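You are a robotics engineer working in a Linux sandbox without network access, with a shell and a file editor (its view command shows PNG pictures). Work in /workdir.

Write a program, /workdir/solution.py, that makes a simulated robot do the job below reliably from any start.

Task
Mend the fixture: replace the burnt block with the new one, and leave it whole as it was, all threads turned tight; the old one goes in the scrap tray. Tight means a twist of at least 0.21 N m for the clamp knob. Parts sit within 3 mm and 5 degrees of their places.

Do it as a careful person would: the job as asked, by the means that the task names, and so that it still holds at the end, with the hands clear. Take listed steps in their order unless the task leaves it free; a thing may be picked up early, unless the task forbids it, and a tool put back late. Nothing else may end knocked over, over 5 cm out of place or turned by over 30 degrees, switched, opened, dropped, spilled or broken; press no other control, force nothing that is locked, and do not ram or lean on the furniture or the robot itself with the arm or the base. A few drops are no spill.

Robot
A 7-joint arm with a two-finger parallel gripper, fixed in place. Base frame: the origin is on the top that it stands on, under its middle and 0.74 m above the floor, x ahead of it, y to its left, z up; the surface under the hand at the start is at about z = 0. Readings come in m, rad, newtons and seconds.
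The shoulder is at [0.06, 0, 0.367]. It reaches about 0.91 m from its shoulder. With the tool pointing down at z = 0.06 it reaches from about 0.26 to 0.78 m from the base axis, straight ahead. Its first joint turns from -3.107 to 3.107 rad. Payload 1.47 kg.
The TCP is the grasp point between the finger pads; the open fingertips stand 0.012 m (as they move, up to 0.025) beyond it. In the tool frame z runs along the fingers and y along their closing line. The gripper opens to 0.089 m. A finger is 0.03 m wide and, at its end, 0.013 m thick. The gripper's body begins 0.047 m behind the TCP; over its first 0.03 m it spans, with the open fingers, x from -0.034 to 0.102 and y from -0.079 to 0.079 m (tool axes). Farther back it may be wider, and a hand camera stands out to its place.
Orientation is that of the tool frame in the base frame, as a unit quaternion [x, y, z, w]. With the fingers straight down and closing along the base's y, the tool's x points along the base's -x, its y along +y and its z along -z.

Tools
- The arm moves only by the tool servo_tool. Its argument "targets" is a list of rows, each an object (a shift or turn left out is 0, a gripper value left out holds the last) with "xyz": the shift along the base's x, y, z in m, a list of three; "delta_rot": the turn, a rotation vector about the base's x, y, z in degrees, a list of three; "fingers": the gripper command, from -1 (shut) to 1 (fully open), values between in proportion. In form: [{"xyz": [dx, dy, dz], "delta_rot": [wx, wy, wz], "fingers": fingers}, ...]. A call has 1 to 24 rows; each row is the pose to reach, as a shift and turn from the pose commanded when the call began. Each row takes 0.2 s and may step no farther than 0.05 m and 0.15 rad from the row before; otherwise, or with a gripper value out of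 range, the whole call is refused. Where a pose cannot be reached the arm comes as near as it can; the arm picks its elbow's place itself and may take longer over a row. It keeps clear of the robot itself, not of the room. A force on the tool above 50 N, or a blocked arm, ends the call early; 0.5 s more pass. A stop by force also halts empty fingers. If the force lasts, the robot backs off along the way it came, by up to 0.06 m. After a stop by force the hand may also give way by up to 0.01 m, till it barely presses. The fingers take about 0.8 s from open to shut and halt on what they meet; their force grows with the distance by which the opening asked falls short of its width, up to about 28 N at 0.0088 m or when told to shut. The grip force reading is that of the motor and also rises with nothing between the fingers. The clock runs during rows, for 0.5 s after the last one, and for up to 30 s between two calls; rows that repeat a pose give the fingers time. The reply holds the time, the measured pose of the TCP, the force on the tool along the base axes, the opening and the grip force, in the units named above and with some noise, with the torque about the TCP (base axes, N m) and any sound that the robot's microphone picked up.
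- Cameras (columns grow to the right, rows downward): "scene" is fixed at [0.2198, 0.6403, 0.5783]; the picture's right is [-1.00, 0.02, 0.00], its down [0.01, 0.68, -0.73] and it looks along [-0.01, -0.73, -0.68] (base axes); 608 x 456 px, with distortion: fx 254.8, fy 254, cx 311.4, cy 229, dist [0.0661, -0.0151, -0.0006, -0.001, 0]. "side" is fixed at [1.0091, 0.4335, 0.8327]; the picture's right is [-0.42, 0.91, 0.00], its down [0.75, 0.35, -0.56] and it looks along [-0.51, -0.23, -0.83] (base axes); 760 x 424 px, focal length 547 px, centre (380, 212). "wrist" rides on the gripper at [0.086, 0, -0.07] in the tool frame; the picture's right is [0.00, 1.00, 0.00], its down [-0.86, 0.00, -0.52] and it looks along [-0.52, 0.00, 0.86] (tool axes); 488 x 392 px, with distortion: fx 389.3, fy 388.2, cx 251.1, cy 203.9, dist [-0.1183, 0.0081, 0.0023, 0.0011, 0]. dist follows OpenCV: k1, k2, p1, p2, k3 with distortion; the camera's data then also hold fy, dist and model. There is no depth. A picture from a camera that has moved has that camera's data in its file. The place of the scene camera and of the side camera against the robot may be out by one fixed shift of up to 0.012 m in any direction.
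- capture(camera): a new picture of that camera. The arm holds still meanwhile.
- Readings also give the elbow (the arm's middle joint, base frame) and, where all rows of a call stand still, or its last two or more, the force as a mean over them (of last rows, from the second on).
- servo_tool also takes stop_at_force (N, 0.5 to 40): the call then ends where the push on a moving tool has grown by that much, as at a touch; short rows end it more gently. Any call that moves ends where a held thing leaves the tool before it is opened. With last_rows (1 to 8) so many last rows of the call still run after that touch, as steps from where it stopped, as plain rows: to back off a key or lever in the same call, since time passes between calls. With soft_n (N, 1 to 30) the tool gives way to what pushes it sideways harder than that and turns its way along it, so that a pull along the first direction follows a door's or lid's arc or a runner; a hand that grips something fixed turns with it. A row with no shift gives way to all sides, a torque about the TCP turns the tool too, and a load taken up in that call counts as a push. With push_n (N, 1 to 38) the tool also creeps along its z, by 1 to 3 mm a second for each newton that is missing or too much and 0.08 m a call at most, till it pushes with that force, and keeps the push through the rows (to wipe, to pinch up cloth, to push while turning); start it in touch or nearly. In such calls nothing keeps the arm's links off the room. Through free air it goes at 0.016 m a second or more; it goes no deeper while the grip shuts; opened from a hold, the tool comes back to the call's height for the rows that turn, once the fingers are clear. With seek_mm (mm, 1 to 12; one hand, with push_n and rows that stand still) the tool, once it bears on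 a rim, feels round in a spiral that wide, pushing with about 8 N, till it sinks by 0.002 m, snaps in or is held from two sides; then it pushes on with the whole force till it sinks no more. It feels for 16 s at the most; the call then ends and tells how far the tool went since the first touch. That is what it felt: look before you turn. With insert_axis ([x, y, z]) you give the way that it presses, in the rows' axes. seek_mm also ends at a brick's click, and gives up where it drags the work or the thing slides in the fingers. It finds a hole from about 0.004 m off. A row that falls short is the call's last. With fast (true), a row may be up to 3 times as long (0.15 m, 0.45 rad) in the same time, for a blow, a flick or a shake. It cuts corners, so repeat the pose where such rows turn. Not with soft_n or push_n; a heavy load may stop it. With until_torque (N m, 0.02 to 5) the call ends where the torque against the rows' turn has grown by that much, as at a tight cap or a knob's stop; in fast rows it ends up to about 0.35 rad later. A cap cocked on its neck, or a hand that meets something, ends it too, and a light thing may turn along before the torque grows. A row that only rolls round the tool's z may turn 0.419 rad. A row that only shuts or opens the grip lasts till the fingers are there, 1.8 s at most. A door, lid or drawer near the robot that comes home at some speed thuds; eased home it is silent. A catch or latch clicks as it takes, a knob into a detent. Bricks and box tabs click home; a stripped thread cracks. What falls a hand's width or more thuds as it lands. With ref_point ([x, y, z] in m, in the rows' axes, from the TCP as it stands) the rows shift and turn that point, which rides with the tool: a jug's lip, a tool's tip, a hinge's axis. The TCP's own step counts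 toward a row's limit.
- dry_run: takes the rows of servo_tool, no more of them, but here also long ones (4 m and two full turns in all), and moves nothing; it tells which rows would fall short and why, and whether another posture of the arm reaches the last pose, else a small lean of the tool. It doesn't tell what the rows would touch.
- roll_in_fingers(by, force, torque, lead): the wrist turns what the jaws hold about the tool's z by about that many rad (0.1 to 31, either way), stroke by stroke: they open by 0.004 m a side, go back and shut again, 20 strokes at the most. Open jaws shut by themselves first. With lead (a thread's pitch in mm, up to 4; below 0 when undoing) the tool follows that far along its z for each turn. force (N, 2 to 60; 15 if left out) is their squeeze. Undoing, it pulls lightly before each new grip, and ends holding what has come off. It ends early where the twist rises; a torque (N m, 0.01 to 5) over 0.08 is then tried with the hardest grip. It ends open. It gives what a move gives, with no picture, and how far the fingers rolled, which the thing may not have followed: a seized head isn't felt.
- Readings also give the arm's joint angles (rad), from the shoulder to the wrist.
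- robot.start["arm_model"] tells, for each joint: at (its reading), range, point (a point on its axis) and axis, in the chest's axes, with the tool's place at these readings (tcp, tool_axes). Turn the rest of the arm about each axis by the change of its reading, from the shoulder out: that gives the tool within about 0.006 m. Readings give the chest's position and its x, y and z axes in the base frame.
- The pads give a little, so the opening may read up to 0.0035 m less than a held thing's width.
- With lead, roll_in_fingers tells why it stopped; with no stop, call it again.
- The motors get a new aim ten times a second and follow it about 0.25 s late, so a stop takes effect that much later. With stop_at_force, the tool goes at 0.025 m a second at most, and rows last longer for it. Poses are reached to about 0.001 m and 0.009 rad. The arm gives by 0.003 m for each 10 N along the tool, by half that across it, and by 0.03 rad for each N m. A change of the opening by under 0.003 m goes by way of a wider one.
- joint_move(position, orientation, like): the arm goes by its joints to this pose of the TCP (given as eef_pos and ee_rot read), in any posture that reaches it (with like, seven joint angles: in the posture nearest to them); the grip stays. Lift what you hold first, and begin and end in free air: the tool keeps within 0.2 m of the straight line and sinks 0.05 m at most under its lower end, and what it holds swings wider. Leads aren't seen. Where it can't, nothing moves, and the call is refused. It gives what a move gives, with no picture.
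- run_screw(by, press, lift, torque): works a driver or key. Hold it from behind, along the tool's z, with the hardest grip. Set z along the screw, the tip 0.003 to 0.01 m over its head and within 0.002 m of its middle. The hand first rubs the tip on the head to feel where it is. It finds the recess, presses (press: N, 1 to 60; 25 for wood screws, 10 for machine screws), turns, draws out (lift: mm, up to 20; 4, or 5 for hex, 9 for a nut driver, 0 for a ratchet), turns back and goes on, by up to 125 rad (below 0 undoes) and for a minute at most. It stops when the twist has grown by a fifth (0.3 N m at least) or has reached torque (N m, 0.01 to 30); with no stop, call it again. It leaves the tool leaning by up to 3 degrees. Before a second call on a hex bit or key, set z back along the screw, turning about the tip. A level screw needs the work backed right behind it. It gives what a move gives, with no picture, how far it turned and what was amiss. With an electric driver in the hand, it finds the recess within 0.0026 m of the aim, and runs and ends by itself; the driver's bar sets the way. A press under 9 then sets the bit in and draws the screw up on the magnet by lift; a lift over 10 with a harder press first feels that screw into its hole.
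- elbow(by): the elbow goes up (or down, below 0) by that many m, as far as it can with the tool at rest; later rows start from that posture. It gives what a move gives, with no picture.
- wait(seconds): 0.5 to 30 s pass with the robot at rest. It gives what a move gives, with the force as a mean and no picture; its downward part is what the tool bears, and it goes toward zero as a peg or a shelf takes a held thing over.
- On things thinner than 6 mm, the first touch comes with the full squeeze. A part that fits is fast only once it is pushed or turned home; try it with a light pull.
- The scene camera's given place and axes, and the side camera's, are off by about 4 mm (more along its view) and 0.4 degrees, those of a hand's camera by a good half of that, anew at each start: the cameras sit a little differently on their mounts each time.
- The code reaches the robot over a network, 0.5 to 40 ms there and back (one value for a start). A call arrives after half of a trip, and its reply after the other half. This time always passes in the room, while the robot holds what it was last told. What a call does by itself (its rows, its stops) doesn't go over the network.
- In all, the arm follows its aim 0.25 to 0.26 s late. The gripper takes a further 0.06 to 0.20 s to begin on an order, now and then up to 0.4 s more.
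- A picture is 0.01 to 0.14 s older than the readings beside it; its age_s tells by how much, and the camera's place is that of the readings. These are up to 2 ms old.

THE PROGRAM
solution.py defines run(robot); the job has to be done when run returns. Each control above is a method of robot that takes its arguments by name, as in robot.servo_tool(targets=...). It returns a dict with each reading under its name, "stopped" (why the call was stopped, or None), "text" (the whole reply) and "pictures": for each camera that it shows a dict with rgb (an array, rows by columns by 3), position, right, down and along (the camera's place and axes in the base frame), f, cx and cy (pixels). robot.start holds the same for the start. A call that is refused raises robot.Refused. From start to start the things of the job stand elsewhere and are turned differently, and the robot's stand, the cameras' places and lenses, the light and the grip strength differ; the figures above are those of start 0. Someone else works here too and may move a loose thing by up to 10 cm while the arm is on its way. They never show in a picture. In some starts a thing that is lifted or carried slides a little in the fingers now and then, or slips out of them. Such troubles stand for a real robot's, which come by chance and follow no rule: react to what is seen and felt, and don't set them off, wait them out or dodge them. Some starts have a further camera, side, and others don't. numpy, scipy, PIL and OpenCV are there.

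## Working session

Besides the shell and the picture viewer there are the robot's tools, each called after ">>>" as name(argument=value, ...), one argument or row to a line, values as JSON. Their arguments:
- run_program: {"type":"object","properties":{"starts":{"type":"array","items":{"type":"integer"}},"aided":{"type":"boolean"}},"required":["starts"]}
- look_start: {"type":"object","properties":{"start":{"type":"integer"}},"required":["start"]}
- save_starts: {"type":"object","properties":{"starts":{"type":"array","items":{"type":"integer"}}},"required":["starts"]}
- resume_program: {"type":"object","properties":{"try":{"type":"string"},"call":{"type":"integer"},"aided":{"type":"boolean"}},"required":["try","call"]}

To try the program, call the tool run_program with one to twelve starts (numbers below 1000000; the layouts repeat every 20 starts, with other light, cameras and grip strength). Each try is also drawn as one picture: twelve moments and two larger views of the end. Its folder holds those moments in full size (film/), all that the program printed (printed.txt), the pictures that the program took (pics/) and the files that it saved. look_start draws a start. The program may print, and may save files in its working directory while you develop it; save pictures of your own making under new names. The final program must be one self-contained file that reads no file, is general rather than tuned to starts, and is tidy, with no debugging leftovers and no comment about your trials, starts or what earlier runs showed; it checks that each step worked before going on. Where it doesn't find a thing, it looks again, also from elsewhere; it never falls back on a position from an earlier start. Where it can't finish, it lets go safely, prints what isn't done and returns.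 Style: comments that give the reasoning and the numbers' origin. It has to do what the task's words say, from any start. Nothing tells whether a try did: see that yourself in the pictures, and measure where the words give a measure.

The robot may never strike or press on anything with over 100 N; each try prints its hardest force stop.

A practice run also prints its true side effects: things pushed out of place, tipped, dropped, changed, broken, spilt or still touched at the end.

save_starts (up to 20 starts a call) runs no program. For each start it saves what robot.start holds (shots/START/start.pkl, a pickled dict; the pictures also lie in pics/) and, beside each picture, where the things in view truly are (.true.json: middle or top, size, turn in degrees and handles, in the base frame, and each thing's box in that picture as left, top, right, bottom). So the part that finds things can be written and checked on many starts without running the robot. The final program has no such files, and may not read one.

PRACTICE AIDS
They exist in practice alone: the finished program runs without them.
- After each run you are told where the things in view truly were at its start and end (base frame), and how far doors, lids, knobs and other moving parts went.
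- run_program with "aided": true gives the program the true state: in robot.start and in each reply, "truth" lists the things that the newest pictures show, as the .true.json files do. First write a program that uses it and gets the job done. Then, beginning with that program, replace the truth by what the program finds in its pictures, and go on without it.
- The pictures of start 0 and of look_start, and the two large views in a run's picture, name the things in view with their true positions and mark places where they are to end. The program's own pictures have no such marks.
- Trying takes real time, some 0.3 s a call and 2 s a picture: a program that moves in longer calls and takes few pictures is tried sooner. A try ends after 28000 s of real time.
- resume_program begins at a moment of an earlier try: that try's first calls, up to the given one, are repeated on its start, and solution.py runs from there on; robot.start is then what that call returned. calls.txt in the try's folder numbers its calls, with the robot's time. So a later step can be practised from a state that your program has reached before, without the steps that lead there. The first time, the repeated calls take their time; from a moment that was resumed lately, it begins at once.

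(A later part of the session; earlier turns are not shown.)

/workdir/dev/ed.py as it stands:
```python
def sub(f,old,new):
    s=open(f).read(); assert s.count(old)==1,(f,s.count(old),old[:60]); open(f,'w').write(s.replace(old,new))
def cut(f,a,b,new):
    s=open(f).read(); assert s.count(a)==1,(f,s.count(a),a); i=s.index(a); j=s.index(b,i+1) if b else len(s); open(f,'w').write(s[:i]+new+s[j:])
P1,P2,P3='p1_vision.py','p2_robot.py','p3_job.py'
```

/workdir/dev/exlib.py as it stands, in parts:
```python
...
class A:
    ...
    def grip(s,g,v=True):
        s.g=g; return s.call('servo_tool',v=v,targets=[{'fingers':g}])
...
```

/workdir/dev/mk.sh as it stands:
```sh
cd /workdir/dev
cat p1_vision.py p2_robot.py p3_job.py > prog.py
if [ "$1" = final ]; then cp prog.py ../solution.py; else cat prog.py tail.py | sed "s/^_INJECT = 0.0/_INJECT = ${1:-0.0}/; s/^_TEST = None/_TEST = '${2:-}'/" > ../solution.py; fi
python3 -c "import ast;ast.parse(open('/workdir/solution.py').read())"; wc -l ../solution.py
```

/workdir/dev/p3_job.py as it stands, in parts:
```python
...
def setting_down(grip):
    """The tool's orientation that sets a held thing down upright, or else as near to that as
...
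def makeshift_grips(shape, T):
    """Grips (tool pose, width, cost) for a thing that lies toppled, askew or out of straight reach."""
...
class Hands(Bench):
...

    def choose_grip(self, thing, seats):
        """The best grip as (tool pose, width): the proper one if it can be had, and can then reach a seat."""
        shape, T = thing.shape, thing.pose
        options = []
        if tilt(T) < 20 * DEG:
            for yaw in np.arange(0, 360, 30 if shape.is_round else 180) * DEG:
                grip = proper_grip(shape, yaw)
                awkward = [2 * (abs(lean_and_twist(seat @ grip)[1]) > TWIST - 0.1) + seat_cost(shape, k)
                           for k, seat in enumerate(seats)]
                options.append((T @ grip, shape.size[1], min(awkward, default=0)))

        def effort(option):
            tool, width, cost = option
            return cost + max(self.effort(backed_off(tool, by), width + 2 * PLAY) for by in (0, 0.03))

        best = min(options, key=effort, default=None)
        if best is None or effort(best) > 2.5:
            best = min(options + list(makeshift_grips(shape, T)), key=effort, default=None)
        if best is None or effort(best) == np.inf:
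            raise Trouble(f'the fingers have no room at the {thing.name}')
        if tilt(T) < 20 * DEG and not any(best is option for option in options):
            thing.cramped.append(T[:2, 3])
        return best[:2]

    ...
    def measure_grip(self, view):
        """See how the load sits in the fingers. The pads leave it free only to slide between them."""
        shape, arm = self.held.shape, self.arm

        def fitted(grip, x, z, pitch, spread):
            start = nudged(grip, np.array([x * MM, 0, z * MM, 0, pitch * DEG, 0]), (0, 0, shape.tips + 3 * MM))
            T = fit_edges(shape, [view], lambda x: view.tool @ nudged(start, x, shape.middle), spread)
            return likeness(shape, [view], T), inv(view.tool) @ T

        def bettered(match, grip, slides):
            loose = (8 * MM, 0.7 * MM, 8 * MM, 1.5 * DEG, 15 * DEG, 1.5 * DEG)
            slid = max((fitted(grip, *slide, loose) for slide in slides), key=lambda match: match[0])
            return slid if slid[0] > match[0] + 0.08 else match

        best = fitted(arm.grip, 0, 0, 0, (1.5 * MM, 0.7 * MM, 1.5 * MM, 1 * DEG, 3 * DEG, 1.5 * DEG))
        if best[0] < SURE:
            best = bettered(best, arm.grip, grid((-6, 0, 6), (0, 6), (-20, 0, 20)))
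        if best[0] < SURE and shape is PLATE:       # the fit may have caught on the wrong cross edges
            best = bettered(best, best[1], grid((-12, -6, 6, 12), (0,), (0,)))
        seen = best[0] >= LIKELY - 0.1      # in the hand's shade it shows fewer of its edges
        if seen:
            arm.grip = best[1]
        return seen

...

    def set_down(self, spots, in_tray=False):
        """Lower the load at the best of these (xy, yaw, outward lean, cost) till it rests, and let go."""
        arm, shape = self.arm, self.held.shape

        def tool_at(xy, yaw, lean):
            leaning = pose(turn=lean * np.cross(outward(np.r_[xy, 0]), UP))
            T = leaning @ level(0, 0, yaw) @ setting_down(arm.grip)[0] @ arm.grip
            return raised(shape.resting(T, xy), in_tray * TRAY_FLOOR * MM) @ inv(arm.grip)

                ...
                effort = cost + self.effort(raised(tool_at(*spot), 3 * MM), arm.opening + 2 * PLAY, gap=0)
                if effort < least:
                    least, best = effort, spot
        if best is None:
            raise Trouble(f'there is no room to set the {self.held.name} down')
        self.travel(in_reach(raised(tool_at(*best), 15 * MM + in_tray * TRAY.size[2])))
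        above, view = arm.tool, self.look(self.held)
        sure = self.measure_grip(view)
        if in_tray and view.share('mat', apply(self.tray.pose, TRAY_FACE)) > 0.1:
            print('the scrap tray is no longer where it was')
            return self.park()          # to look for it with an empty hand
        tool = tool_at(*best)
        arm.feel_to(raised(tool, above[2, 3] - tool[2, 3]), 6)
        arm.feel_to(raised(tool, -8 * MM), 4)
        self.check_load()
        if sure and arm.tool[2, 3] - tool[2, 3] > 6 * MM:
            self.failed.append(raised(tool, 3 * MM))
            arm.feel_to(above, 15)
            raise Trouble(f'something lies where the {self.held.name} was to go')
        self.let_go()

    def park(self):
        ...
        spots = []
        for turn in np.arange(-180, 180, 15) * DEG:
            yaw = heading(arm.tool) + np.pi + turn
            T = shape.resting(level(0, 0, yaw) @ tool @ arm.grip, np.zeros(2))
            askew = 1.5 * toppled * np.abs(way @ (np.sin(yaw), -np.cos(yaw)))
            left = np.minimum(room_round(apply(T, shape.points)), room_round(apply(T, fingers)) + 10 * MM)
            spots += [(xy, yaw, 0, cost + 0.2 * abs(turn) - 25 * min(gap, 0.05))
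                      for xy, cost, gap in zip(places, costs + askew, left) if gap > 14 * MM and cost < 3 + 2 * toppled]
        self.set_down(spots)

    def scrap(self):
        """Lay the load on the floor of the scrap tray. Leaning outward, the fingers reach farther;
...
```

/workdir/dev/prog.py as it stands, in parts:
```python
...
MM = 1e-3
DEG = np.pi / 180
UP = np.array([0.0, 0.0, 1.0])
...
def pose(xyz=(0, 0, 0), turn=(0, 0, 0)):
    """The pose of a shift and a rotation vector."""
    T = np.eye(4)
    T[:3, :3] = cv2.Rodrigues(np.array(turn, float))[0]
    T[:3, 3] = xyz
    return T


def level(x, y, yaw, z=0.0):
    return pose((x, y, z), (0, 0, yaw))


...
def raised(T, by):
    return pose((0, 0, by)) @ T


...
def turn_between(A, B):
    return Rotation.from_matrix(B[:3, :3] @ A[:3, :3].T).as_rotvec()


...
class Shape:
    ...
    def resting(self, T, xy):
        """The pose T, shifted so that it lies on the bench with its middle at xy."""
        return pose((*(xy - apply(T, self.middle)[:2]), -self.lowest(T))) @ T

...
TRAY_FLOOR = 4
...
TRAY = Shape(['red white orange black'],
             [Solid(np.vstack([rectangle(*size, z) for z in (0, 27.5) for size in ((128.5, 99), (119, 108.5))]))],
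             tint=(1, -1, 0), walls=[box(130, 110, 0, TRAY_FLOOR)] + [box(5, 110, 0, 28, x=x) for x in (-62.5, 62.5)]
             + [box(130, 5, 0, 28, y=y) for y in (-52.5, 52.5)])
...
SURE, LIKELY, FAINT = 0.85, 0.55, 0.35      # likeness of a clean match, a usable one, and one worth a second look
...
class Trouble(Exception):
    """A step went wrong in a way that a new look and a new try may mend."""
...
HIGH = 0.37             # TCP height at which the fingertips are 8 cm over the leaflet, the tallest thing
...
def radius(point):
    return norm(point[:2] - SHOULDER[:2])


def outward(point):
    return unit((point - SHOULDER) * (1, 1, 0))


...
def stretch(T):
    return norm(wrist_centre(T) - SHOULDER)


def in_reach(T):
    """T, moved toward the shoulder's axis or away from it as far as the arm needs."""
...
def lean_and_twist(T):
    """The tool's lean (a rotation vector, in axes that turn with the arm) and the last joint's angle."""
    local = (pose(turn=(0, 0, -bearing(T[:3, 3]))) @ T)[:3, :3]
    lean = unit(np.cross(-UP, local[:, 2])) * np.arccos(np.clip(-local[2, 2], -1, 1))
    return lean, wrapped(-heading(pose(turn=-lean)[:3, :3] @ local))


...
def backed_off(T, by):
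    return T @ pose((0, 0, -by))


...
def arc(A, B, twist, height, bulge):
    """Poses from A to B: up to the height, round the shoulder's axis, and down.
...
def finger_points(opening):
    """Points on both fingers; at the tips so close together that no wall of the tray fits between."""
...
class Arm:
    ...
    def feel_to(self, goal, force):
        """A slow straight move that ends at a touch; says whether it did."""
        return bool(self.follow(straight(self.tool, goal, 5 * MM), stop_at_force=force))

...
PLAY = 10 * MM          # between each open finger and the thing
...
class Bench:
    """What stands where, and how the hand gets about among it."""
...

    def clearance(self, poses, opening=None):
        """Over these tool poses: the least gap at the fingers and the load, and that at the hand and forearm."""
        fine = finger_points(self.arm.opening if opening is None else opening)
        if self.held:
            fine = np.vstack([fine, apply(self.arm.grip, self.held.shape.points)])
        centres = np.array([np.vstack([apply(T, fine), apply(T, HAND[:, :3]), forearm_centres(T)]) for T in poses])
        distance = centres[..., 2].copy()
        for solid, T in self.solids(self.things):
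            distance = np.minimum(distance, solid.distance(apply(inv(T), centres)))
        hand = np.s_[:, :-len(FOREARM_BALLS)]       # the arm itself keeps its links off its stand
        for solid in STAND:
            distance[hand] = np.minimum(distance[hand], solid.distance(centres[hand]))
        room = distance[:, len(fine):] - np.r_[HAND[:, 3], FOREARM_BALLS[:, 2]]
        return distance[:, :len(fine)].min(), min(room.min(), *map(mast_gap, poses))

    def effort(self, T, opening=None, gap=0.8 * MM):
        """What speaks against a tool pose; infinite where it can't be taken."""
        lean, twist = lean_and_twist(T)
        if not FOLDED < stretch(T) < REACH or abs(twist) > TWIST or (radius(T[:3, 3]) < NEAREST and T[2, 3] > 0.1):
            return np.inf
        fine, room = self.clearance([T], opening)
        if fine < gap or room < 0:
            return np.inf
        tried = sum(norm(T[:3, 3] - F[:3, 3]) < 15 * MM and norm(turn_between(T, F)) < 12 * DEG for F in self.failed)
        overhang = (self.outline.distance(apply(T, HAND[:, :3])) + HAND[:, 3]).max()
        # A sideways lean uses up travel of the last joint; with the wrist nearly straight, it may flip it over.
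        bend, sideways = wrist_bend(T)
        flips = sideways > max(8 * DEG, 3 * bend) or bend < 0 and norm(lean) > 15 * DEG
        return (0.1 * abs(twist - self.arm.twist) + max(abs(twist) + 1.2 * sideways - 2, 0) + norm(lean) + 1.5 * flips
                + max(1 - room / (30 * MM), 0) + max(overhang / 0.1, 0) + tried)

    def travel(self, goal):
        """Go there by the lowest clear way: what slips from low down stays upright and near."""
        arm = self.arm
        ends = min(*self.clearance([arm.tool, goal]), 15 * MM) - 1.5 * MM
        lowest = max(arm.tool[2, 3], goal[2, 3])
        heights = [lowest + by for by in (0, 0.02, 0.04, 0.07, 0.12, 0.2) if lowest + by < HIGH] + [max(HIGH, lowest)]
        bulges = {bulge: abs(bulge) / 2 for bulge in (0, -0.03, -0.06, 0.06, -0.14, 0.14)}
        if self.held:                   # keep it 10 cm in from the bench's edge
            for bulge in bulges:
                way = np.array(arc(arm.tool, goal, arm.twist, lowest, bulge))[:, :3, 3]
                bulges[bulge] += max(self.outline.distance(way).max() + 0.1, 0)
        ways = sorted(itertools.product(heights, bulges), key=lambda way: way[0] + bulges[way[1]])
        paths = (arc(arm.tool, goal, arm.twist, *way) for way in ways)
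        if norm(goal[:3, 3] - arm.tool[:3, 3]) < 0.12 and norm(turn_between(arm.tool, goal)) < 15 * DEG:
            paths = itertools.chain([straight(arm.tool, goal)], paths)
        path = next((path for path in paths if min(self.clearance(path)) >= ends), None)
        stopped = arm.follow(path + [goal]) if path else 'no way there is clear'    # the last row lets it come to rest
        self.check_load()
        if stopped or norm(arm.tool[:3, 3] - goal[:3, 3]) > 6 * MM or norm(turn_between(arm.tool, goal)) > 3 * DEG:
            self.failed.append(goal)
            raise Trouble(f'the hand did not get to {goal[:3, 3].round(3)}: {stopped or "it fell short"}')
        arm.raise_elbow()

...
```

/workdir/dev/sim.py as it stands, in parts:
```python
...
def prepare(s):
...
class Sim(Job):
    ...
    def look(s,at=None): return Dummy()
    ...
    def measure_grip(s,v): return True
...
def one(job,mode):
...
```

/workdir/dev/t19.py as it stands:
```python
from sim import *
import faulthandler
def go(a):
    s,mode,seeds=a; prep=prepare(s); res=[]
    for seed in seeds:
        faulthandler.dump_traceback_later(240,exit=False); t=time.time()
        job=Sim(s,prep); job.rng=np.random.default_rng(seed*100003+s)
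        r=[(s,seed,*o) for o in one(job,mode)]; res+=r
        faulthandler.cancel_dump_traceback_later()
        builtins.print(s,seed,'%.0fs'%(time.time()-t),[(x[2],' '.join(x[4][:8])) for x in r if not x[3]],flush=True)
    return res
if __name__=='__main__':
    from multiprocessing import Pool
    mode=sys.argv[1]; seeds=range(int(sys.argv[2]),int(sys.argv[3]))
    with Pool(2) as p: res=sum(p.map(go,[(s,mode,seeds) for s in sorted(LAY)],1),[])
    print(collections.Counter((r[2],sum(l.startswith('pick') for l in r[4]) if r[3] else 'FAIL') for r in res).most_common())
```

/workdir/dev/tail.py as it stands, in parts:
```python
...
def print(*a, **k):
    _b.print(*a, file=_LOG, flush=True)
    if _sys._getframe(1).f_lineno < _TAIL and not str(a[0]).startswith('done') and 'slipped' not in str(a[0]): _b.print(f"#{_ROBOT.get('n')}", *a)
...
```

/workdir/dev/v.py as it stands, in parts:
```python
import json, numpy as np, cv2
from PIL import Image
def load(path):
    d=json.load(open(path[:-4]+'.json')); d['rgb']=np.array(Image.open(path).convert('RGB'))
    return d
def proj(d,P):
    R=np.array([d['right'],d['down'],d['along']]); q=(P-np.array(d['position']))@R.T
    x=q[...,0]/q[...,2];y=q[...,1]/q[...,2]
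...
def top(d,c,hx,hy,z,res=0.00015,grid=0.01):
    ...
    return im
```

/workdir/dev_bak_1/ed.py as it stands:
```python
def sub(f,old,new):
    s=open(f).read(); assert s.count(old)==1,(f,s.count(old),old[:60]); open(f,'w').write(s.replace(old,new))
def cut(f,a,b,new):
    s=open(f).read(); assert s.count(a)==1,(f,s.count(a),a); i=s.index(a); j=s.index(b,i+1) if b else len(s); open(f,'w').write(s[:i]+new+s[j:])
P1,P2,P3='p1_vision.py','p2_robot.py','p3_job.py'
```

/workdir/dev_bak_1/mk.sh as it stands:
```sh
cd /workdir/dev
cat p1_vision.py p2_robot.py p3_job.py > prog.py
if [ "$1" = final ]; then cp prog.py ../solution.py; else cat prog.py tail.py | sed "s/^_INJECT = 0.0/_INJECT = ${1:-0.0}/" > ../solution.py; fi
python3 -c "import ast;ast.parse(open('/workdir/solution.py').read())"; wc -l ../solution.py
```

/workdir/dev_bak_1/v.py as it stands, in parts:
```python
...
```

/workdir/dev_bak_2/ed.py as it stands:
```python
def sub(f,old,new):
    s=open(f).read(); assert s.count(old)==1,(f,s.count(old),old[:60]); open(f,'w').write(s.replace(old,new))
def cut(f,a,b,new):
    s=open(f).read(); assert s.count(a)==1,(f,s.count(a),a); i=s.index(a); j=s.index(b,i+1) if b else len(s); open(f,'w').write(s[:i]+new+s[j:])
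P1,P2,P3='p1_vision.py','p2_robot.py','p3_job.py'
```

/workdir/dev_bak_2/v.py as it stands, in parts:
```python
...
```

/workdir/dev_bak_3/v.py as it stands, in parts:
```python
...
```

```bash
cd /workdir; cp -r dev dev_bak_4; cd dev; cut -c1-250 /tmp/sim3.txt | grep -v "\[\]$" | tail -n +8; pkill -f t19.py; python3 - <<'EOF'
from ed import *
sub(P2,'''    def clearance(self, poses, opening=None):
        """Over these tool poses: the least gap at the fingers and the load, and that at the hand and forearm."""
        fine = finger_points(self.arm.opening if opening is None else opening)
        if self.held:''','''    def clearance(self, poses, opening=None, empty=False):
        """Over these tool poses: the least gap at the fingers and the load, and that at the hand and forearm."""
        fine = finger_points(self.arm.opening if opening is None else opening)
        if self.held and not empty:''')
sub(P2,'''    def effort(self, T, opening=None, gap=0.8 * MM):''','''    def effort(self, T, opening=None, gap=0.8 * MM, empty=False):''')
sub(P2,'''self.clearance([T], opening)''','''self.clearance([T], opening, empty)''')
sub(P3,'''    def choose_grip(self, thing, seats):''','''    def grip_effort(self, tool, width):
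        return max(self.effort(backed_off(tool, by), width + 2 * PLAY, empty=True) for by in (0, 0.03))

    def choose_grip(self, thing, seats):''')
sub(P3,'''            return cost + max(self.effort(backed_off(tool, by), width + 2 * PLAY) for by in (0, 0.03))''','''            return cost + self.grip_effort(tool, width)''')
sub(P3,'''        best = fitted(arm.grip, 0, 0, 0, (1.5''','''        best = unmoved = fitted(arm.grip, 0, 0, 0, (1.5''')
sub(P3,'''        seen = best[0] >= LIKELY - 0.1      # in the hand's shade it shows fewer of its edges
''','''        # In the hand's shade it shows fewer of its edges; but of many slides tried, one may fit as well by chance.
        seen = best[0] >= LIKELY - 0.1 * (best is unmoved)
''')
cut(P3,'    def set_down(self, spots','        if in_tray and view.share','''    def set_down(self, spots, in_tray=False, sequel=lambda xy, yaw: 0):
        """Lower the load at the best of these (xy, yaw, outward lean, cost) till it rests, and let go.
        sequel: what speaks against a spot when the thing is to be taken up again."""
        arm, shape = self.arm, self.held.shape

        def tool_at(xy, yaw, lean):
            leaning = pose(turn=lean * np.cross(outward(np.r_[xy, 0]), UP))
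            T = leaning @ level(0, 0, yaw) @ setting_down(arm.grip)[0] @ arm.grip
            return raised(shape.resting(T, xy), in_tray * TRAY_FLOOR * MM) @ inv(arm.grip)

        def effort(spot):
            return self.effort(raised(tool_at(*spot), 3 * MM), arm.opening + 2 * PLAY, gap=0)

        least, best = np.inf, None
        for *spot, cost in sorted(spots, key=lambda spot: spot[-1]):
            if cost < least and (cost := cost + effort(spot)) < least and (cost := cost + sequel(*spot[:2])) < least:
                least, best = cost, spot
        if best is None:
            raise Trouble(f'there is no room to set the {self.held.name} down')
        self.travel(in_reach(raised(tool_at(*best), 15 * MM + in_tray * TRAY.size[2])))
        above, view = arm.tool, self.look(self.held)
        sure = self.measure_grip(view)
''')
sub(P3,'''        tool = tool_at(*best)
        arm.feel_to(raised(tool, above[2, 3]''','''        tool = tool_at(*best)
        if norm(turn_between(above, tool)) > 8 * DEG and effort(best) > least + 0.5:
            raise Trouble(f'the {self.held.name} has turned in the fingers')
        arm.feel_to(raised(tool, above[2, 3]''')
sub(P3,'''        self.set_down(spots)

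''','''        self.set_down(spots, sequel=self.righting_effort(tool, quarters))

    def righting_effort(self, tool, quarters):
        """For a load that this tool orientation leaves toppled: a measure of how hard it is to right from a spot."""
        shape = self.held.shape
        lying = shape.resting(tool @ self.arm.grip, np.zeros(2))
        grips = {}
        for T, width, _ in sorted(makeshift_grips(shape, lying) if quarters else (), key=lambda grip: grip[-1]):
            if setting_down(inv(T) @ lying)[1] < quarters:
                grips.setdefault(tuple(T[:3, :3].round(2).ravel()), (T, width))       # one for each orientation

        def effort(xy, yaw):
            least = min((self.grip_effort(level(*xy, yaw) @ T, width) for T, width in grips.values()), default=0)
            return np.clip(least - 1, 0, 4)         # the lean alone costs about 1

        return effort

''')
EOF
python3 --version; bash mk.sh; for a in "2 0" "2 2" "4 1" "6 0" "10 0" "11 0"; do set -- $a; OMP_NUM_THREADS=1 python3 - $1 $2 <<'EOF'
from sim import *
s,seed=int(sys.argv[1]),int(sys.argv[2]); t=time.time()
job=Sim(s,prepare(s)); job.rng=np.random.default_rng(seed*100003+s)
for o in one(job,'drop'): builtins.print(s,seed,o[0],o[1],' '.join(o[2][:10]))
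builtins.print(time.time()-t)
EOF
done
```

```text
Python 3.13.15
1863 ../solution.py
2 0 knob off True down[345, 205]t0
2 0 plate off True pick54/0 down[495, 368]t0
2 0 scrap True drop[541, 192]t90d2 pick44/0 down[287, 343]t90
2 0 new True drop[580, 155]t90d31 pick44/0 down[367, 228]t90 pick44/35 down[301, 85]t0 pick44/0 down[271, 144]t0 pick30/0 seat
2 0 plate True drop[510, 339]t0d14 pick56/0 down[568, 356]t0 pick54/0 seat
2 0 knob True drop[336, 223]t70d59 pick32/15 down[286, 130]t0 noview pick32/0 seat
72.7140998840332
2 2 knob off True down[344, 206]t0
2 2 plate off True pick54/0 down[495, 371]t0
2 2 scrap True drop[407, 297]t0d1 pick44/0 down[295, 347]t0
2 2 new True drop[468, 158]t0d24 pick30/0 seat
2 2 plate True drop[562, 328]t0d1 pick56/0 down[510, 370]t0 pick54/0 seat
2 2 knob True drop[312, 192]t180d80 pick32/55 down[367, 247]t90 pick32/55 down[316, 159]t0 pick32/0 seat
56.15260314941406
4 1 knob off True down[119, 490]t0
4 1 plate off True pick54/0 down[375, 476]t0
4 1 scrap True drop[244, 590]t90d4 pick44/0 down[243, 706]t90
4 1 new True drop[310, 121]t0d174 pick30/0 seat
4 1 plate True drop[337, 395]t0d8 pick56/0 down[361, 310]t0 pick54/0 seat
4 1 knob True drop[162, 456]t90d27 pick32/8 down[147, 452]t90 pick32/35 down[196, 295]t0 pick32/0 seat
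44.26732540130615
6 0 knob off True down[481, 326]t0
6 0 plate off True pick54/0 down[613, 310]t0
6 0 scrap True drop[417, 265]t90d5 pick44/35 down[278, 227]t0
6 0 new True drop[514, 123]t0d10 pick44/0 down[646, 146]t0 pick30/0 seat
6 0 plate True drop[621, 318]t0d33 pick54/0 seat
6 0 knob True drop[415, 289]t90d28 pick32/0 down[390, 329]t90 pick32/35 down[420, 325]t0 pick32/0 seat
27.356882333755493
10 0 knob off True down[389, 54]t0
10 0 plate off True pick54/0 down[524, 145]t0
10 0 scrap True drop[414, 301]t90d4 pick44/0 down[673, 347]t90
10 0 new True drop[340, 134]t180d25 pick44/35 down[189, 289]t90 pick44/35 !the hand did not get to [0.251 0.2 !the hand did not get to [0.221 0.2 !the hand did not get to [0.251 0.2 !the hand did not get to [0.262 0.1 down[164, 295]t0 !the hand did not get to [0.164 0.2
10 0 plate True drop[563, 196]t0d15 pick54/0 seat
10 0 knob True drop[421, -6]t180d93 pick32/35 down[424, 61]t90 pick32/35 down[375, -6]t0 pick32/0 seat
101.04614686965942
11 0 knob off True down[420, 116]t0
11 0 plate off True pick54/0 down[421, 370]t0
11 0 scrap True drop[281, 220]t0d18 pick30/0 down[160, 289]t0
11 0 new True drop[560, 239]t90d31 pick30/55 down[600, 206]t0 pick30/0 seat
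11 0 plate True drop[425, 374]t0d29 pick54/0 seat
11 0 knob True drop[329, 180]t90d11 pick32/0 down[463, 119]t90 pick32/55 down[435, 114]t0 pick32/0 seat
16.677978515625
```

```bash
cd /workdir/dev; cat > t21.py <<'EOF'
from sim import *
s,seed=int(sys.argv[1]),int(sys.argv[2])
job=Sim(s,prepare(s)); job.rng=np.random.default_rng(seed*100003+s)
orig=Bench.travel; n=[0]
def desc(T): l,t=lean_and_twist(T); return f'{np.round(T[:3,3]*1000)} lean {np.round(l/DEG)} tw {t:.2f} rad {radius(T[:3,3]):.3f} st {stretch(T):.3f}'
def tr(self,goal):
    try: orig(self,goal)
    except Trouble as e:
        A=self.arm.tool
        builtins.print('FROM',desc(A),np.round(np.array(self.clearance([A]))*1000,1),'\nTO',desc(goal),np.round(np.array(self.clearance([goal]))*1000,1),self.held and self.held.name)
        for h in (max(A[2,3],goal[2,3]),max(A[2,3],goal[2,3])+.04,.2,HIGH):
            for b in (0,.06):
                p=arc(A,goal,self.arm.twist,h,b); c=np.array([self.clearance([T]) for T in p]); k=c.min(1).argmin()
                builtins.print('   h %.2f b %.2f worst at %d/%d'%(h,b,k,len(p)),np.round(c[k]*1000,1),desc(p[k]))
        n[0]+=1
        if n[0]>=int(sys.argv[3]): raise SystemExit
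        raise
Sim.travel=tr
one(job,'drop')
EOF
(OMP_NUM_THREADS=1 python3 t21.py 2 0 1 > /tmp/o1.txt &  OMP_NUM_THREADS=1 python3 t21.py 10 0 5 >/tmp/o2.txt; wait); cat /tmp/o1.txt; echo; head -10 /tmp/o2.txt; tail -10 /tmp/o2.txt
```

```text
FROM [289.  81.  56.] lean [ 53. -14.   0.] tw -1.32 rad 0.243 st 0.282 [23.  20.2] 
TO [286. 133. 145.] lean [-0.  0.  0.] tw -1.31 rad 0.262 st 0.187 [67.3 72.3] None
   h 0.15 b 0.00 worst at 2/14 [50.8  6.1] [289.  81. 145.] lean [ 53. -14.   0.] tw -1.32 rad 0.243 st 0.236
   h 0.15 b 0.06 worst at 5/14 [56.7 -3.9] [322. 112. 145.] lean [ 37. -10.   0.] tw -1.31 rad 0.285 st 0.224
   h 0.19 b 0.00 worst at 2/17 [50.8 10.6] [289.  81. 133.] lean [ 53. -14.   0.] tw -1.32 rad 0.243 st 0.241
   h 0.19 b 0.06 worst at 7/17 [74.8  0.8] [322. 112. 185.] lean [ 37. -10.   0.] tw -1.31 rad 0.285 st 0.220
   h 0.20 b 0.00 worst at 2/17 [50.8  6.1] [289.  81. 142.] lean [ 53. -14.   0.] tw -1.32 rad 0.243 st 0.237
   h 0.20 b 0.06 worst at 2/17 [50.8  6.1] [289.  81. 142.] lean [ 53. -14.   0.] tw -1.32 rad 0.243 st 0.237
   h 0.37 b 0.00 worst at 2/29 [44.4  3.6] [296.  84. 141.] lean [ 53. -14.   0.] tw -1.32 rad 0.251 st 0.241
   h 0.37 b 0.06 worst at 2/29 [44.4  3.6] [296.  84. 141.] lean [ 53. -14.   0.] tw -1.32 rad 0.251 st 0.241

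FROM [166. 305.  48.] lean [-33.  10.   0.] tw -1.27 rad 0.323 st 0.340 [15.  25.2] 
TO [251. 236.  43.] lean [ 54. -12.   0.] tw -1.36 rad 0.304 st 0.325 [15.  18.3] new block
   h 0.05 b 0.00 worst at 7/17 [ 3.7 -7.5] [209. 276.  48.] lean [ 7. -0.  0.] tw -1.31 rad 0.314 st 0.251
   h 0.05 b 0.06 worst at 5/17 [  4.6 -37.9] [220. 330.  48.] lean [-4.  3.  0.] tw -1.30 rad 0.366 st 0.311
   h 0.09 b 0.00 worst at 6/19 [16.6 -3.1] [198. 285.  88.] lean [-4.  3.  0.] tw -1.30 rad 0.317 st 0.255
   h 0.09 b 0.06 worst at 6/19 [ 24.8 -35. ] [220. 330.  88.] lean [-4.  3.  0.] tw -1.30 rad 0.366 st 0.305
   h 0.20 b 0.00 worst at 6/27 [ 24.6 -10. ] [173. 302. 200.] lean [-28.   9.   0.] tw -1.28 rad 0.322 st 0.312
   h 0.20 b 0.06 worst at 8/27 [  2.9 -29.7] [199. 326. 200.] lean [-16.   6.   0.] tw -1.29 rad 0.355 st 0.321
   h 0.37 b 0.00 worst at 5/37 [23.5  2.6] [166. 305. 223.] lean [-33.  10.   0.] tw -1.27 rad 0.323 st 0.330
   h 0.37 b 0.06 worst at 5/37 [23.5  2.6] [166. 305. 223.] lean [-33.  10.   0.] tw -1.27 rad 0.323 st 0.330
FROM [153. 272. 137.] lean [ -0. -12.   0.] tw -1.04 rad 0.287 st 0.162 [20.1 50.2] 
TO [164. 295.  55.] lean [ 0.  0. -0.] tw 0.29 rad 0.313 st 0.246 [18.  15.2] None
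   h 0.14 b 0.00 worst at 12/16 [ 41.5 -21.9] [164. 295. 137.] lean [ 0.  0. -0.] tw 0.29 rad 0.313 st 0.238
   h 0.14 b 0.06 worst at 12/16 [ 41.5 -21.9] [164. 295. 137.] lean [ 0.  0. -0.] tw 0.29 rad 0.313 st 0.238
   h 0.18 b 0.00 worst at 13/19 [ 54.3 -25.9] [164. 295. 177.] lean [ 0.  0. -0.] tw 0.29 rad 0.313 st 0.244
   h 0.18 b 0.06 worst at 12/19 [ 56.7 -32.8] [168. 308. 177.] lean [-0. -1.  0.] tw 0.18 rad 0.326 st 0.252
   h 0.20 b 0.00 worst at 15/20 [ 47.9 -25.9] [164. 295. 171.] lean [ 0.  0. -0.] tw 0.29 rad 0.313 st 0.243
   h 0.20 b 0.06 worst at 15/20 [ 47.9 -25.9] [164. 295. 171.] lean [ 0.  0. -0.] tw 0.29 rad 0.313 st 0.243
   h 0.37 b 0.00 worst at 26/31 [ 46.5 -25.9] [164. 295. 170.] lean [ 0.  0. -0.] tw 0.29 rad 0.313 st 0.242
   h 0.37 b 0.06 worst at 26/31 [ 46.5 -25.9] [164. 295. 170.] lean [ 0.  0. -0.] tw 0.29 rad 0.313 st 0.242
```

```bash
cd /workdir/dev; python3 - <<'EOF'
from ed import *
sub(P2,'''        path = next((path for path in paths if min(self.clearance(path)) >= ends), None)
''','''        path, widest = None, min(ends, 5 * MM)
        for way in paths:               # the first that is as clear as its ends; failing that, the clearest
            gap = min(self.clearance(way))
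            if gap >= widest:
                path, widest = way, gap
                if gap >= ends:
                    break
''')
EOF
bash mk.sh; (OMP_NUM_THREADS=1 nohup python3 t19.py drop 0 4 > /tmp/sim3.txt 2>&1 &) ; sleep 570; cut -c1-250 /tmp/sim3.txt | grep -v "\[\]$"; wc -l /tmp/sim3.txt
```

```text
1869 ../solution.py
21 /tmp/sim3.txt
```

```bash
cd /workdir/dev; sed -n 260,660p p1_vision.py
```

```text
    return [solid for side in (-1, 1) for solid in (
        box(32, 15.5, tip - 60, tip, y=side * (half + 6.25)),
        box(36, 30, tip - 65, tip - 28, y=side * (half + 19)))]


# ---------------------------------------------------------------- pictures

def camera_pose(picture):
    T = np.eye(4)
    T[:3, :3] = Rotation.from_matrix(np.array([picture[k] for k in ('right', 'down', 'along')]).T).as_matrix()
    T[:3, 3] = picture['position']
    return T


def colour_masks(rgb):
    """Sort the pixels by colour, with the green bench mat as white balance and grey card."""
    smooth = cv2.GaussianBlur(rgb.astype('f'), (0, 0), 1.0) + 4
    ratios = np.log(smooth[..., 1:2] / smooth[..., ::2])            # log G/R and log G/B
    greenish = (ratios.mean(2) > 0.05) & (ratios[..., 0] > 0.03) & (np.abs(ratios[..., 1] - 0.07) < 0.13)
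    mat_ratios, mat_light = np.array([0.14, 0.07]), 140.0           # the mat in neutral light
    if greenish.mean() > 0.02:
        mat_ratios = np.median(ratios[greenish], axis=0)
        mat_light = np.median(smooth[..., 1][greenish])
    a, b = np.moveaxis(ratios - mat_ratios, 2, 0)                   # the mat is at 0, grey at (-0.13, -0.07)
    light = smooth.max(2) / mat_light
    mat = (a + b > -0.9 * mat_ratios.mean()) & (a > -0.09) & (np.abs(b) < 0.12) & (light > 0.3)
    blue = (b < -0.17) & (a > 0.02) & (light > 0.3)
    red, green, blue_part = np.exp(-a - 0.14), 1.0, np.exp(-b - 0.07)
    hue = (red - green) / np.maximum(red - blue_part, 1e-3)         # yellow 0.1, orange 0.45, red 1
    vivid = red - np.minimum(blue_part, green) > 0.25 * red
    grey = ~mat & ~blue & ~vivid
    relief = np.abs(light - cv2.blur(light, (9, 9)))
    return {'mat': mat, 'white': grey & (light > 0.72), 'black': grey & (light <= 0.72),
            'orange': vivid & (hue > 0.27) & (hue < 0.72),
            'red': vivid & (hue > 0.8) & (red > 1.3),
            'print': ~mat & (cv2.dilate(relief, np.ones((15, 15), np.uint8)) > 0.15)}


class View:
    """A picture with its camera. For the hand camera also the tool's pose and the fingers."""

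    def __init__(self, picture, mount=None, correction=None, opening=0.0):
        self.rgb = np.asarray(picture['rgb'])[..., :3]
        self.height, self.width = self.rgb.shape[:2]
        self.focal = np.array([picture['f'], picture.get('fy', picture['f'])], float)
        self.centre = np.array([picture['cx'], picture['cy']], float)
        self.lens = np.array(picture.get('dist', np.zeros(5)), float)
        self.given = self.pose = camera_pose(picture)
        self.masks = colour_masks(self.rgb)
        self.screens = []                                           # (solid, pose) of all that hides edges
        self.open = np.ones((self.height, self.width), bool)        # where the hand is not in the way
        if mount is not None:
            self.pose = self.given @ correction
            self.tool = self.given @ inv(mount)
            self.cover(finger_solids(opening), self.tool)

    def cover(self, solids, T):
        """Leave out what these solids, right in front of the lens, hide."""
        self.screens += [(solid, T) for solid in solids]
        self.open &= ~self.silhouette(solids, T, grow=5)

    def lens_pixels(self, q):
        """Pixels of points in the camera's frame (OpenCV's lens model)."""
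        x, y = np.moveaxis(q[..., :2] / np.maximum(q[..., 2:], 1e-3), -1, 0)
        k1, k2, p1, p2, k3 = self.lens
        # The polynomial folds back far outside the picture, so it is held at the corners' radius.
        r2 = np.minimum(x * x + y * y, 1.3 * np.sum((self.centre / self.focal) ** 2))
        gain = 1 + r2 * (k1 + r2 * (k2 + r2 * k3))
        bent = np.stack([x * gain + 2 * p1 * x * y + p2 * (r2 + 2 * x * x),
                         y * gain + 2 * p2 * x * y + p1 * (r2 + 2 * y * y)], -1)
        return np.clip(bent * self.focal + self.centre, -4000, 4000)

    def pixels(self, points):
        return self.lens_pixels(apply(inv(self.pose), points))

    def point_at(self, pixel, z):
        """Where a pixel's ray meets the height z; None if it doesn't."""
        matrix = np.array([[self.focal[0], 0, self.centre[0]], [0, self.focal[1], self.centre[1]], [0, 0, 1]])
        flat = cv2.undistortPoints(np.array([[pixel]], float), matrix, self.lens).ravel()
        ray = self.pose[:3, :3] @ np.r_[flat, 1]
        return self.pose[:3, 3] + ray * (z - self.pose[2, 3]) / ray[2] if ray[2] < -0.1 else None

    def inside(self, uv, border):
        return (uv >= border).all(-1) & (uv <= (self.width - 1 - border, self.height - 1 - border)).all(-1)

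    def shows(self, points):
        """Which points are in the picture and not behind anything known."""
        seen = self.inside(self.pixels(points), 5)
        for solid, T in self.screens:
            back = inv(T)
            seen &= ~solid.blocks(apply(back, points), apply(back, self.pose[:3, 3]))
        return seen

    def sample(self, colour, points):
        """For each point: whether it is in view, and whether it has that colour there."""
        uv = self.pixels(points)
        u, v = np.moveaxis(np.clip(uv.round().astype(int), 0, (self.width - 1, self.height - 1)), -1, 0)
        seen = self.inside(uv, 1) & self.open[v, u]
        return seen, seen & self.masks[colour][v, u]

    def share(self, colour, points):
        """Of the points in view, the share that has that colour."""
        seen, has = self.sample(colour, points)
        return has.sum() / max(seen.sum(), 1)

    def silhouette(self, solids, T, grow=0):
        canvas = np.zeros((self.height, self.width), np.uint8)
        to_camera = inv(self.pose) @ T
        for solid in solids:
            uv = self.lens_pixels(apply(to_camera, solid.corners))
            cv2.fillConvexPoly(canvas, cv2.convexHull((uv * 8).astype(np.int32)), 1, shift=3)
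        if grow:
            canvas = cv2.dilate(canvas, np.ones((2 * grow + 1,) * 2, np.uint8))
        return canvas.view(bool)

    def find_edges(self, uv, normal, reach, tint, outline):
        """The offset (px) and strength of the best colour step within reach, across each edge point.
        With a tint only that counts, and on an outline it must fall outward."""
        steps = np.arange(-reach - 1.5, reach + 1.51, 0.5)
        image, profile = self.rgb.astype('f'), 0
        for aside in (-1.5, 0, 1.5):            # averaged along the edge against the grain
            at = (uv + aside * normal[:, ::-1] * (1, -1))[:, None] + steps[:, None] * normal[:, None]
            profile = profile + cv2.remap(image, at.astype('f'), None, cv2.INTER_CUBIC,
                                          borderMode=cv2.BORDER_REPLICATE) / 3
        fall = profile[:, :-2] - profile[:, 2:]
        slope = norm(fall, axis=2)
        if tint:
            slope[outline] = np.maximum(fall[outline] @ tint, 0)
        before, here, after, steps = slope[:, :-2], slope[:, 1:-1], slope[:, 2:], steps[2:-2]
        peaks = here * ((here > before) & (here >= after))
        best = np.arange(len(uv)), (peaks * np.exp(-0.5 * (steps / reach) ** 2)).argmax(1)
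        vertex = 0.25 * (before - after) / np.minimum(before - 2 * here + after, -1e-6)
        return steps[best[1]] + np.clip(vertex[best], -0.25, 0.25), peaks[best]


# ---------------------------------------------------------------- fitting

EDGE_CONTRAST = 4.5     # grey levels a pixel; the mat's own grain is about a third of this


def edge_matches(shape, view, T, reach):
    """Model edge points, the picture's edges next to them, their normals, and how many were sought."""
    points, ways, outline = shape.edges(view, T)
    if not len(points):
        return points, np.zeros((0, 2)), np.zeros((0, 2)), 0
    uv = view.pixels(apply(T, points))
    normal = unit(view.pixels(apply(T, points + 0.1 * MM * ways)) - uv)[:, ::-1] * (1, -1)
    offset, strength = view.find_edges(uv, normal, reach, shape.tint, outline)
    found = strength > EDGE_CONTRAST
    return points[found], (uv + offset[:, None] * normal)[found], normal[found], len(points)


def agreement(shape, views, T):
    """The share of the shape's edges that lie on an edge of the picture, in the worst view."""
    shares = []
    near = 1.2 if len(views) == 1 else 2.0      # px; views disagree by what the calibration leaves
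    for view in views:
        points, uv, _, sought = edge_matches(shape, view, T, 3)
        shares.append(np.sum(norm(view.pixels(apply(T, points)) - uv, axis=1) < near) / max(sought, 20))
    return min(shares)


def fit_edges(shape, views, model, spread, reaches=(7, 5, 3, 2, 2)):
    """Robust Gauss-Newton on edge distances. model(x) sets the cameras and returns the
    thing's pose; spread is how far each entry of x may be expected to stray from 0."""
    spread = np.array(spread, float)
    x = np.zeros(len(spread))

    def misses(x):
        T = model(x * spread)
        return np.concatenate([((view.pixels(apply(T, p)) - uv) * n).sum(1)
                               for view, (p, uv, n, _) in zip(views, matches)])

    for reach in reaches:
        T = model(x * spread)
        matches = [edge_matches(shape, view, T, reach) for view in views]
        if sum(len(m[0]) for m in matches) < 12:
            break
        miss = misses(x)
        slope = np.stack([(misses(x + 1e-3 * e) - miss) / 1e-3 for e in np.eye(len(x))], 1)
        step = np.zeros(len(x))
        for _ in range(6):
            # Neighbouring points err together, so each counts as good to 2 px only.
            weighted = slope.T / (1 + ((miss + slope @ step) / (0.3 * reach)) ** 2) / 2 ** 2
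            step = -np.linalg.solve(weighted @ slope + np.eye(len(x)), weighted @ miss + x)
        x = x + step
    return model(x * spread)


# How far a fit may shift (x, y, z) and turn (about x, y, z) a thing.
LYING_FLAT = (20 * MM, 20 * MM, 0.05 * MM, 0.03 * DEG, 0.03 * DEG, 20 * DEG)
LEVEL = (20 * MM, 20 * MM, 20 * MM, 0.03 * DEG, 0.03 * DEG, 20 * DEG)
ANY_WAY = (20 * MM,) * 3 + (20 * DEG,) * 3


def fit_pose(shape, views, T, spread, **options):
    return fit_edges(shape, views, lambda x: nudged(T, x, shape.middle), spread, **options)


def levelled(shape, T):
    """T, tipped by the least angle that makes one of its axes plumb."""
    axes = np.vstack([T[:3, :3].T, -T[:3, :3].T])
    up = axes[axes[:, 2].argmax()]
    return nudged(T, np.r_[0, 0, 0, unit(np.cross(up, UP)) * np.arccos(min(up[2], 1))], shape.middle)


def fit_at_rest(shape, views, T):
    """The plainest pose that explains the pictures: flat on a known floor, else level, else anyhow."""
    if shape is TRAY:
        return fit_pose(shape, views, T, LYING_FLAT, reaches=(12, 8, 5, 3, 2))
    free = fit_pose(shape, views, T, ANY_WAY)
    sunk = max(-shape.lowest(free) / MM, 0)         # nothing is under the bench, so such a fit counts for less
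    needed = agreement(shape, views, free) - 0.08 - 0.05 * sunk
    for start in (T, free):
        flat = fit_pose(shape, views, levelled(shape, start), LEVEL)
        trials = [flat]
        if abs(shape.off_floor(flat)) < 4 * MM or shape.lowest(flat) < 0:
            sight = views[-1].pose[:3, 3] - flat[:3, 3]
            on_floor = pose(-shape.off_floor(flat) * sight / sight[2]) @ flat
            trials.insert(0, fit_pose(shape, views, on_floor, LYING_FLAT, reaches=(4, 3, 2)))
        for trial in trials:
            if agreement(shape, views, trial) >= needed:
                return trial
    return free


def wrong_face(shape, views, T):
    """Top and underside have the same outline; says whether the pictures show the other one than T has up.
    In the mean picture of the marks, less any even slope, a top spans 13 grey levels or more, an underside 1."""
    upright = T[2, 2] > 0
    if not shape.marks.size or abs(T[2, 2]) < 0.7 or (shape is BURNT and upright):
        return False
    spans = []
    for view in views:
        marks = [patch for patch in apply(T, shape.marks * (1, 1, upright)) if view.shows(patch[[0, -1]]).all()]
        if len(marks) >= 3:
            grey = view.rgb.astype('f').mean(2)
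            mean = cv2.remap(grey, view.pixels(marks).astype('f'), None, cv2.INTER_LINEAR).mean(0)
            slope = PATCH + UP
            spans.append(np.ptp(mean - slope @ np.linalg.lstsq(slope, mean, rcond=None)[0]))
    return bool(spans) and (max(spans) > 6) != upright


def colour_share(shape, view, T):
    """The share of the thing's pixels that have its colours, in its worst solid."""
    left = view.open
    eye = apply(inv(T), view.pose[:3, 3])
    distance = [abs(solid.corners[:, 2].mean() - eye[2]) for solid in shape.solids]     # they are stacked along z
    whole = np.count_nonzero(view.silhouette(shape.solids, T) & left)
    shares = []
    for k in np.argsort(distance):
        drawn = view.silhouette([shape.solids[k]], T) & left
        left = left & ~drawn
        if np.count_nonzero(drawn) > max(0.25 * whole, 30):
            shares.append(np.any([view.masks[colour][drawn] for colour in shape.colours[k]], axis=0).mean())
    return min(shares, default=0.0)


def likeness(shape, views, T):
    """0 to 1: how well both edges and colours bear out the pose."""
    return agreement(shape, views, T) * min(1.0, min(colour_share(shape, view, T) for view in views) / 0.6)


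SURE, LIKELY, FAINT = 0.85, 0.55, 0.35      # likeness of a clean match, a usable one, and one worth a second look


def climb(score, T, steps, about):
    """Pattern search for the pose of highest score; steps are rows of shift and turn."""
    best = score(T)
    for scale in (1, 0.5, 0.25):
        for _ in range(12):
            start = best
            for step, sign in itertools.product(steps, (scale, -scale)):
                trial = nudged(T, sign * step, about)
                value = score(trial)
                if value > best:
                    best, T = value, trial
            if best == start:
                break
    return best, T


def blobs(view, shape, ignore=False):
    """Patches of the shape's colour and about its size: (filled mask, its middle in space)."""
    mask = view.masks[shape.colours[0][0]] & view.open & ~np.asarray(ignore)
    mask = cv2.morphologyEx(mask.astype(np.uint8), cv2.MORPH_OPEN, np.ones((2, 2), np.uint8))
    # The scorch mark cuts the burnt block's orange into pieces, up to 25 mm apart.
    gap = int(np.clip(25 * MM * view.focal[0] / view.pose[2, 3], 3, 61)) if shape is BURNT else 3
    joined = cv2.morphologyEx(mask, cv2.MORPH_CLOSE, np.ones((gap | 1,) * 2, np.uint8))
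    for contour in cv2.findContours(joined, cv2.RETR_EXTERNAL, cv2.CHAIN_APPROX_SIMPLE)[0]:
        hull = cv2.convexHull(contour)
        moments = cv2.moments(hull)
        if moments['m00'] < 20:
            continue
        point = view.point_at(np.array([moments['m10'], moments['m01']]) / moments['m00'], shape.middle[2])
        if point is None or norm(point[:2]) > 1.0:      # well out of the arm's reach
            continue
        depth = apply(inv(view.pose), point)[2]
        if 0.25 < moments['m00'] * (depth / view.focal[0]) ** 2 / (shape.size[0] * shape.size[1]) < 4:
            yield cv2.fillConvexPoly(np.zeros_like(mask), hull, 1).view(bool), point


def fit_blob(shape, view, blob, point, rest=np.eye(4), any_height=False):
    """The pose, lying as in rest, whose silhouette best covers the blob; and their overlap (0 to 1)."""
    area = np.count_nonzero(blob & view.open)

    def overlap(T):
        drawn = view.silhouette(shape.solids, T) & view.open
        both = np.count_nonzero(drawn & blob)
        return both / max(np.count_nonzero(drawn) + area - both, 1)

    T = max((shape.resting(level(0, 0, yaw) @ rest, point[:2]) for yaw in np.arange(24) * 15 * DEG), key=overlap)
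    stride = shape.size[0] / 15
    steps = [(stride, 0, 0, 0, 0, 0), (0, stride, 0, 0, 0, 0), (0, 0, 0, 0, 0, 8 * DEG)]
    if any_height:
        steps.append((*(10 * MM * unit(view.pose[:3, 3] - point)), 0, 0, 0))
    return climb(overlap, T, np.array(steps), shape.middle)


def sightings(shape, views, ignore):
    """Rough poses of all that could be the shape lying on the bench, the likeliest first."""
    found = []
    ring = along_loop(rectangle(*(shape.size[:2] + 80 * MM), 0), 10 * MM)[0]
    for view in views:
        for blob, point in blobs(view, shape, ignore(view)):
            overlap, T = fit_blob(shape, view, blob, point)
            seen, mat = view.sample('mat', apply(T, ring))      # the leaflet's drawings have no mat round them
            if overlap > 0.4:
                found.append((overlap + mat.sum() / max(seen.sum(), 1) / 2 + seen.mean() / 4, T))
    return [T for _, T in sorted(found, key=lambda entry: -entry[0])]


# ---------------------------------------------------------------- the bench from above

BENCH_CORNER, BENCH_SIZE = np.array([-0.45, -0.95]), np.array([1.55, 1.9])    # the arm's reach, and a margin


def bench_cells(cell):
    return np.moveaxis(np.indices((BENCH_SIZE / cell).astype(int)), 0, -1) * cell + BENCH_CORNER


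def bench_map(views, colour, z, cell):
    """For each cell of the bench, whether some view shows the colour at the height z there."""
    points = np.insert(bench_cells(cell), 2, z, axis=2)
    return np.any([view.sample(colour, points)[1] for view in views], axis=0)


def bench_outline(views):
    """The mat's hull, as a tall solid: walls stand only beyond it."""
    cell = 10 * MM
    mat = cv2.erode(bench_map(views, 'mat', 0, cell).astype(np.uint8), np.ones((5, 5), np.uint8))     # drops specks
    points = np.vstack([bench_cells(cell)[mat > 0] / MM, circle(400, 0)[:, :2]])    # the robot stands on it, too
    return Solid(np.vstack([np.insert(points, 2, z, axis=1) for z in (-3000, 3000)]))


def match_pattern(views, pattern, cell, yaws, bias=lambda cells, yaw: 0):
    """The best score of a pattern of (colour, weight, points in mm), and the level pose that has it."""
    pad = int(np.ceil(max(norm(points[:, :2], axis=1).max() for *_, points in pattern) * MM / cell))
    layers = [(np.pad(bench_map(views, colour, z * MM, cell), pad) * np.float32(weight / len(points)),
               points[points[:, 2] == z] * MM)
              for colour, weight, points in pattern for z in np.unique(points[:, 2])]
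    cells = bench_cells(cell)
    rows, columns = cells.shape[:2]
    best = -np.inf, None
    for yaw in yaws:
        total = np.zeros((rows, columns), 'f')
        for image, points in layers:
            for i, j in (apply(level(0, 0, yaw), points)[:, :2] / cell).round().astype(int) + pad:
                total += image[i:i + rows, j:j + columns]
        total = cv2.blur(total, (3, 3)) + bias(cells, yaw)      # the blur picks the middle of a plateau
        if total.max() > best[0]:
            best = total.max(), level(*cells.reshape(-1, 2)[total.argmax()], yaw)
    return best


def find_fixture(view):
    """A white frame with a dark knob and two windows, as an island on the mat; the score is 1 at most."""
    frame = np.vstack([grid((-78, -62, -46, -30, 30, 46, 62, 78), (-21, 21), (KNOB_SEAT,)),
                       grid((-82, 82), (-10, 10), (KNOB_SEAT,))])
    dark = np.vstack([grid((-POCKET_X - 6, -POCKET_X + 6, POCKET_X - 6, POCKET_X + 6), (0,), (PLATE_SEAT + 6,)),
                      grid((-7, 7), (-7, 7), (68,))])
    island = grid(np.linspace(-85, 85, 7), (-36, 0, 36), (POCKET_FLOOR,))
    shore = along_loop(rectangle(260, 140, 0), 30)[0]
    pattern = [('white', 0.5, frame), ('white', -0.3, dark), ('mat', -0.7, island), ('red', -0.7, island),
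               ('mat', 0.5, shore)]
    return match_pattern([view], pattern, 4 * MM, np.arange(0, 180, 5) * DEG)


def find_leaflet(views, fixture):
    """The leaflet: printed paper, no mat within its outline, and mat all round its foot."""
    board = np.array([(x, -95 + 0.575 * z, z) for x, z in grid(np.linspace(-198, 198, 11), (12, 70, 130, 190, 250))])
    foot = grid(np.linspace(-198, 198, 11), (-85, 0, 85), (0,))
    pattern = [('mat', -2.0, np.vstack([board, foot])), ('mat', 1.0, along_loop(rectangle(446, 219, 0), 20)[0]),
               ('print', 0.6, board)]

    def facing_away(cells, yaw):        # it is there to be read at work
        return -0.3 * (unit(fixture[:2, 3] - cells) @ (np.sin(yaw), -np.cos(yaw)) < 0.2)

    return match_pattern(views, pattern, 8 * MM, np.arange(0, 360, 3) * DEG, facing_away)
```

```bash
sleep 575; cut -c1-250 /tmp/sim3.txt | grep -v "\[\]$"; wc -l /tmp/sim3.txt
```

```text
9 1 17s [('knob', 'drop[262, 355]t90d3 !the fingers have no room at the kn !the fingers have no room at the kn !the fingers have no room at the kn !the fingers have no room at the kn !the fingers have no room at the kn !the fingers have no room at th
47 /tmp/sim3.txt
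```

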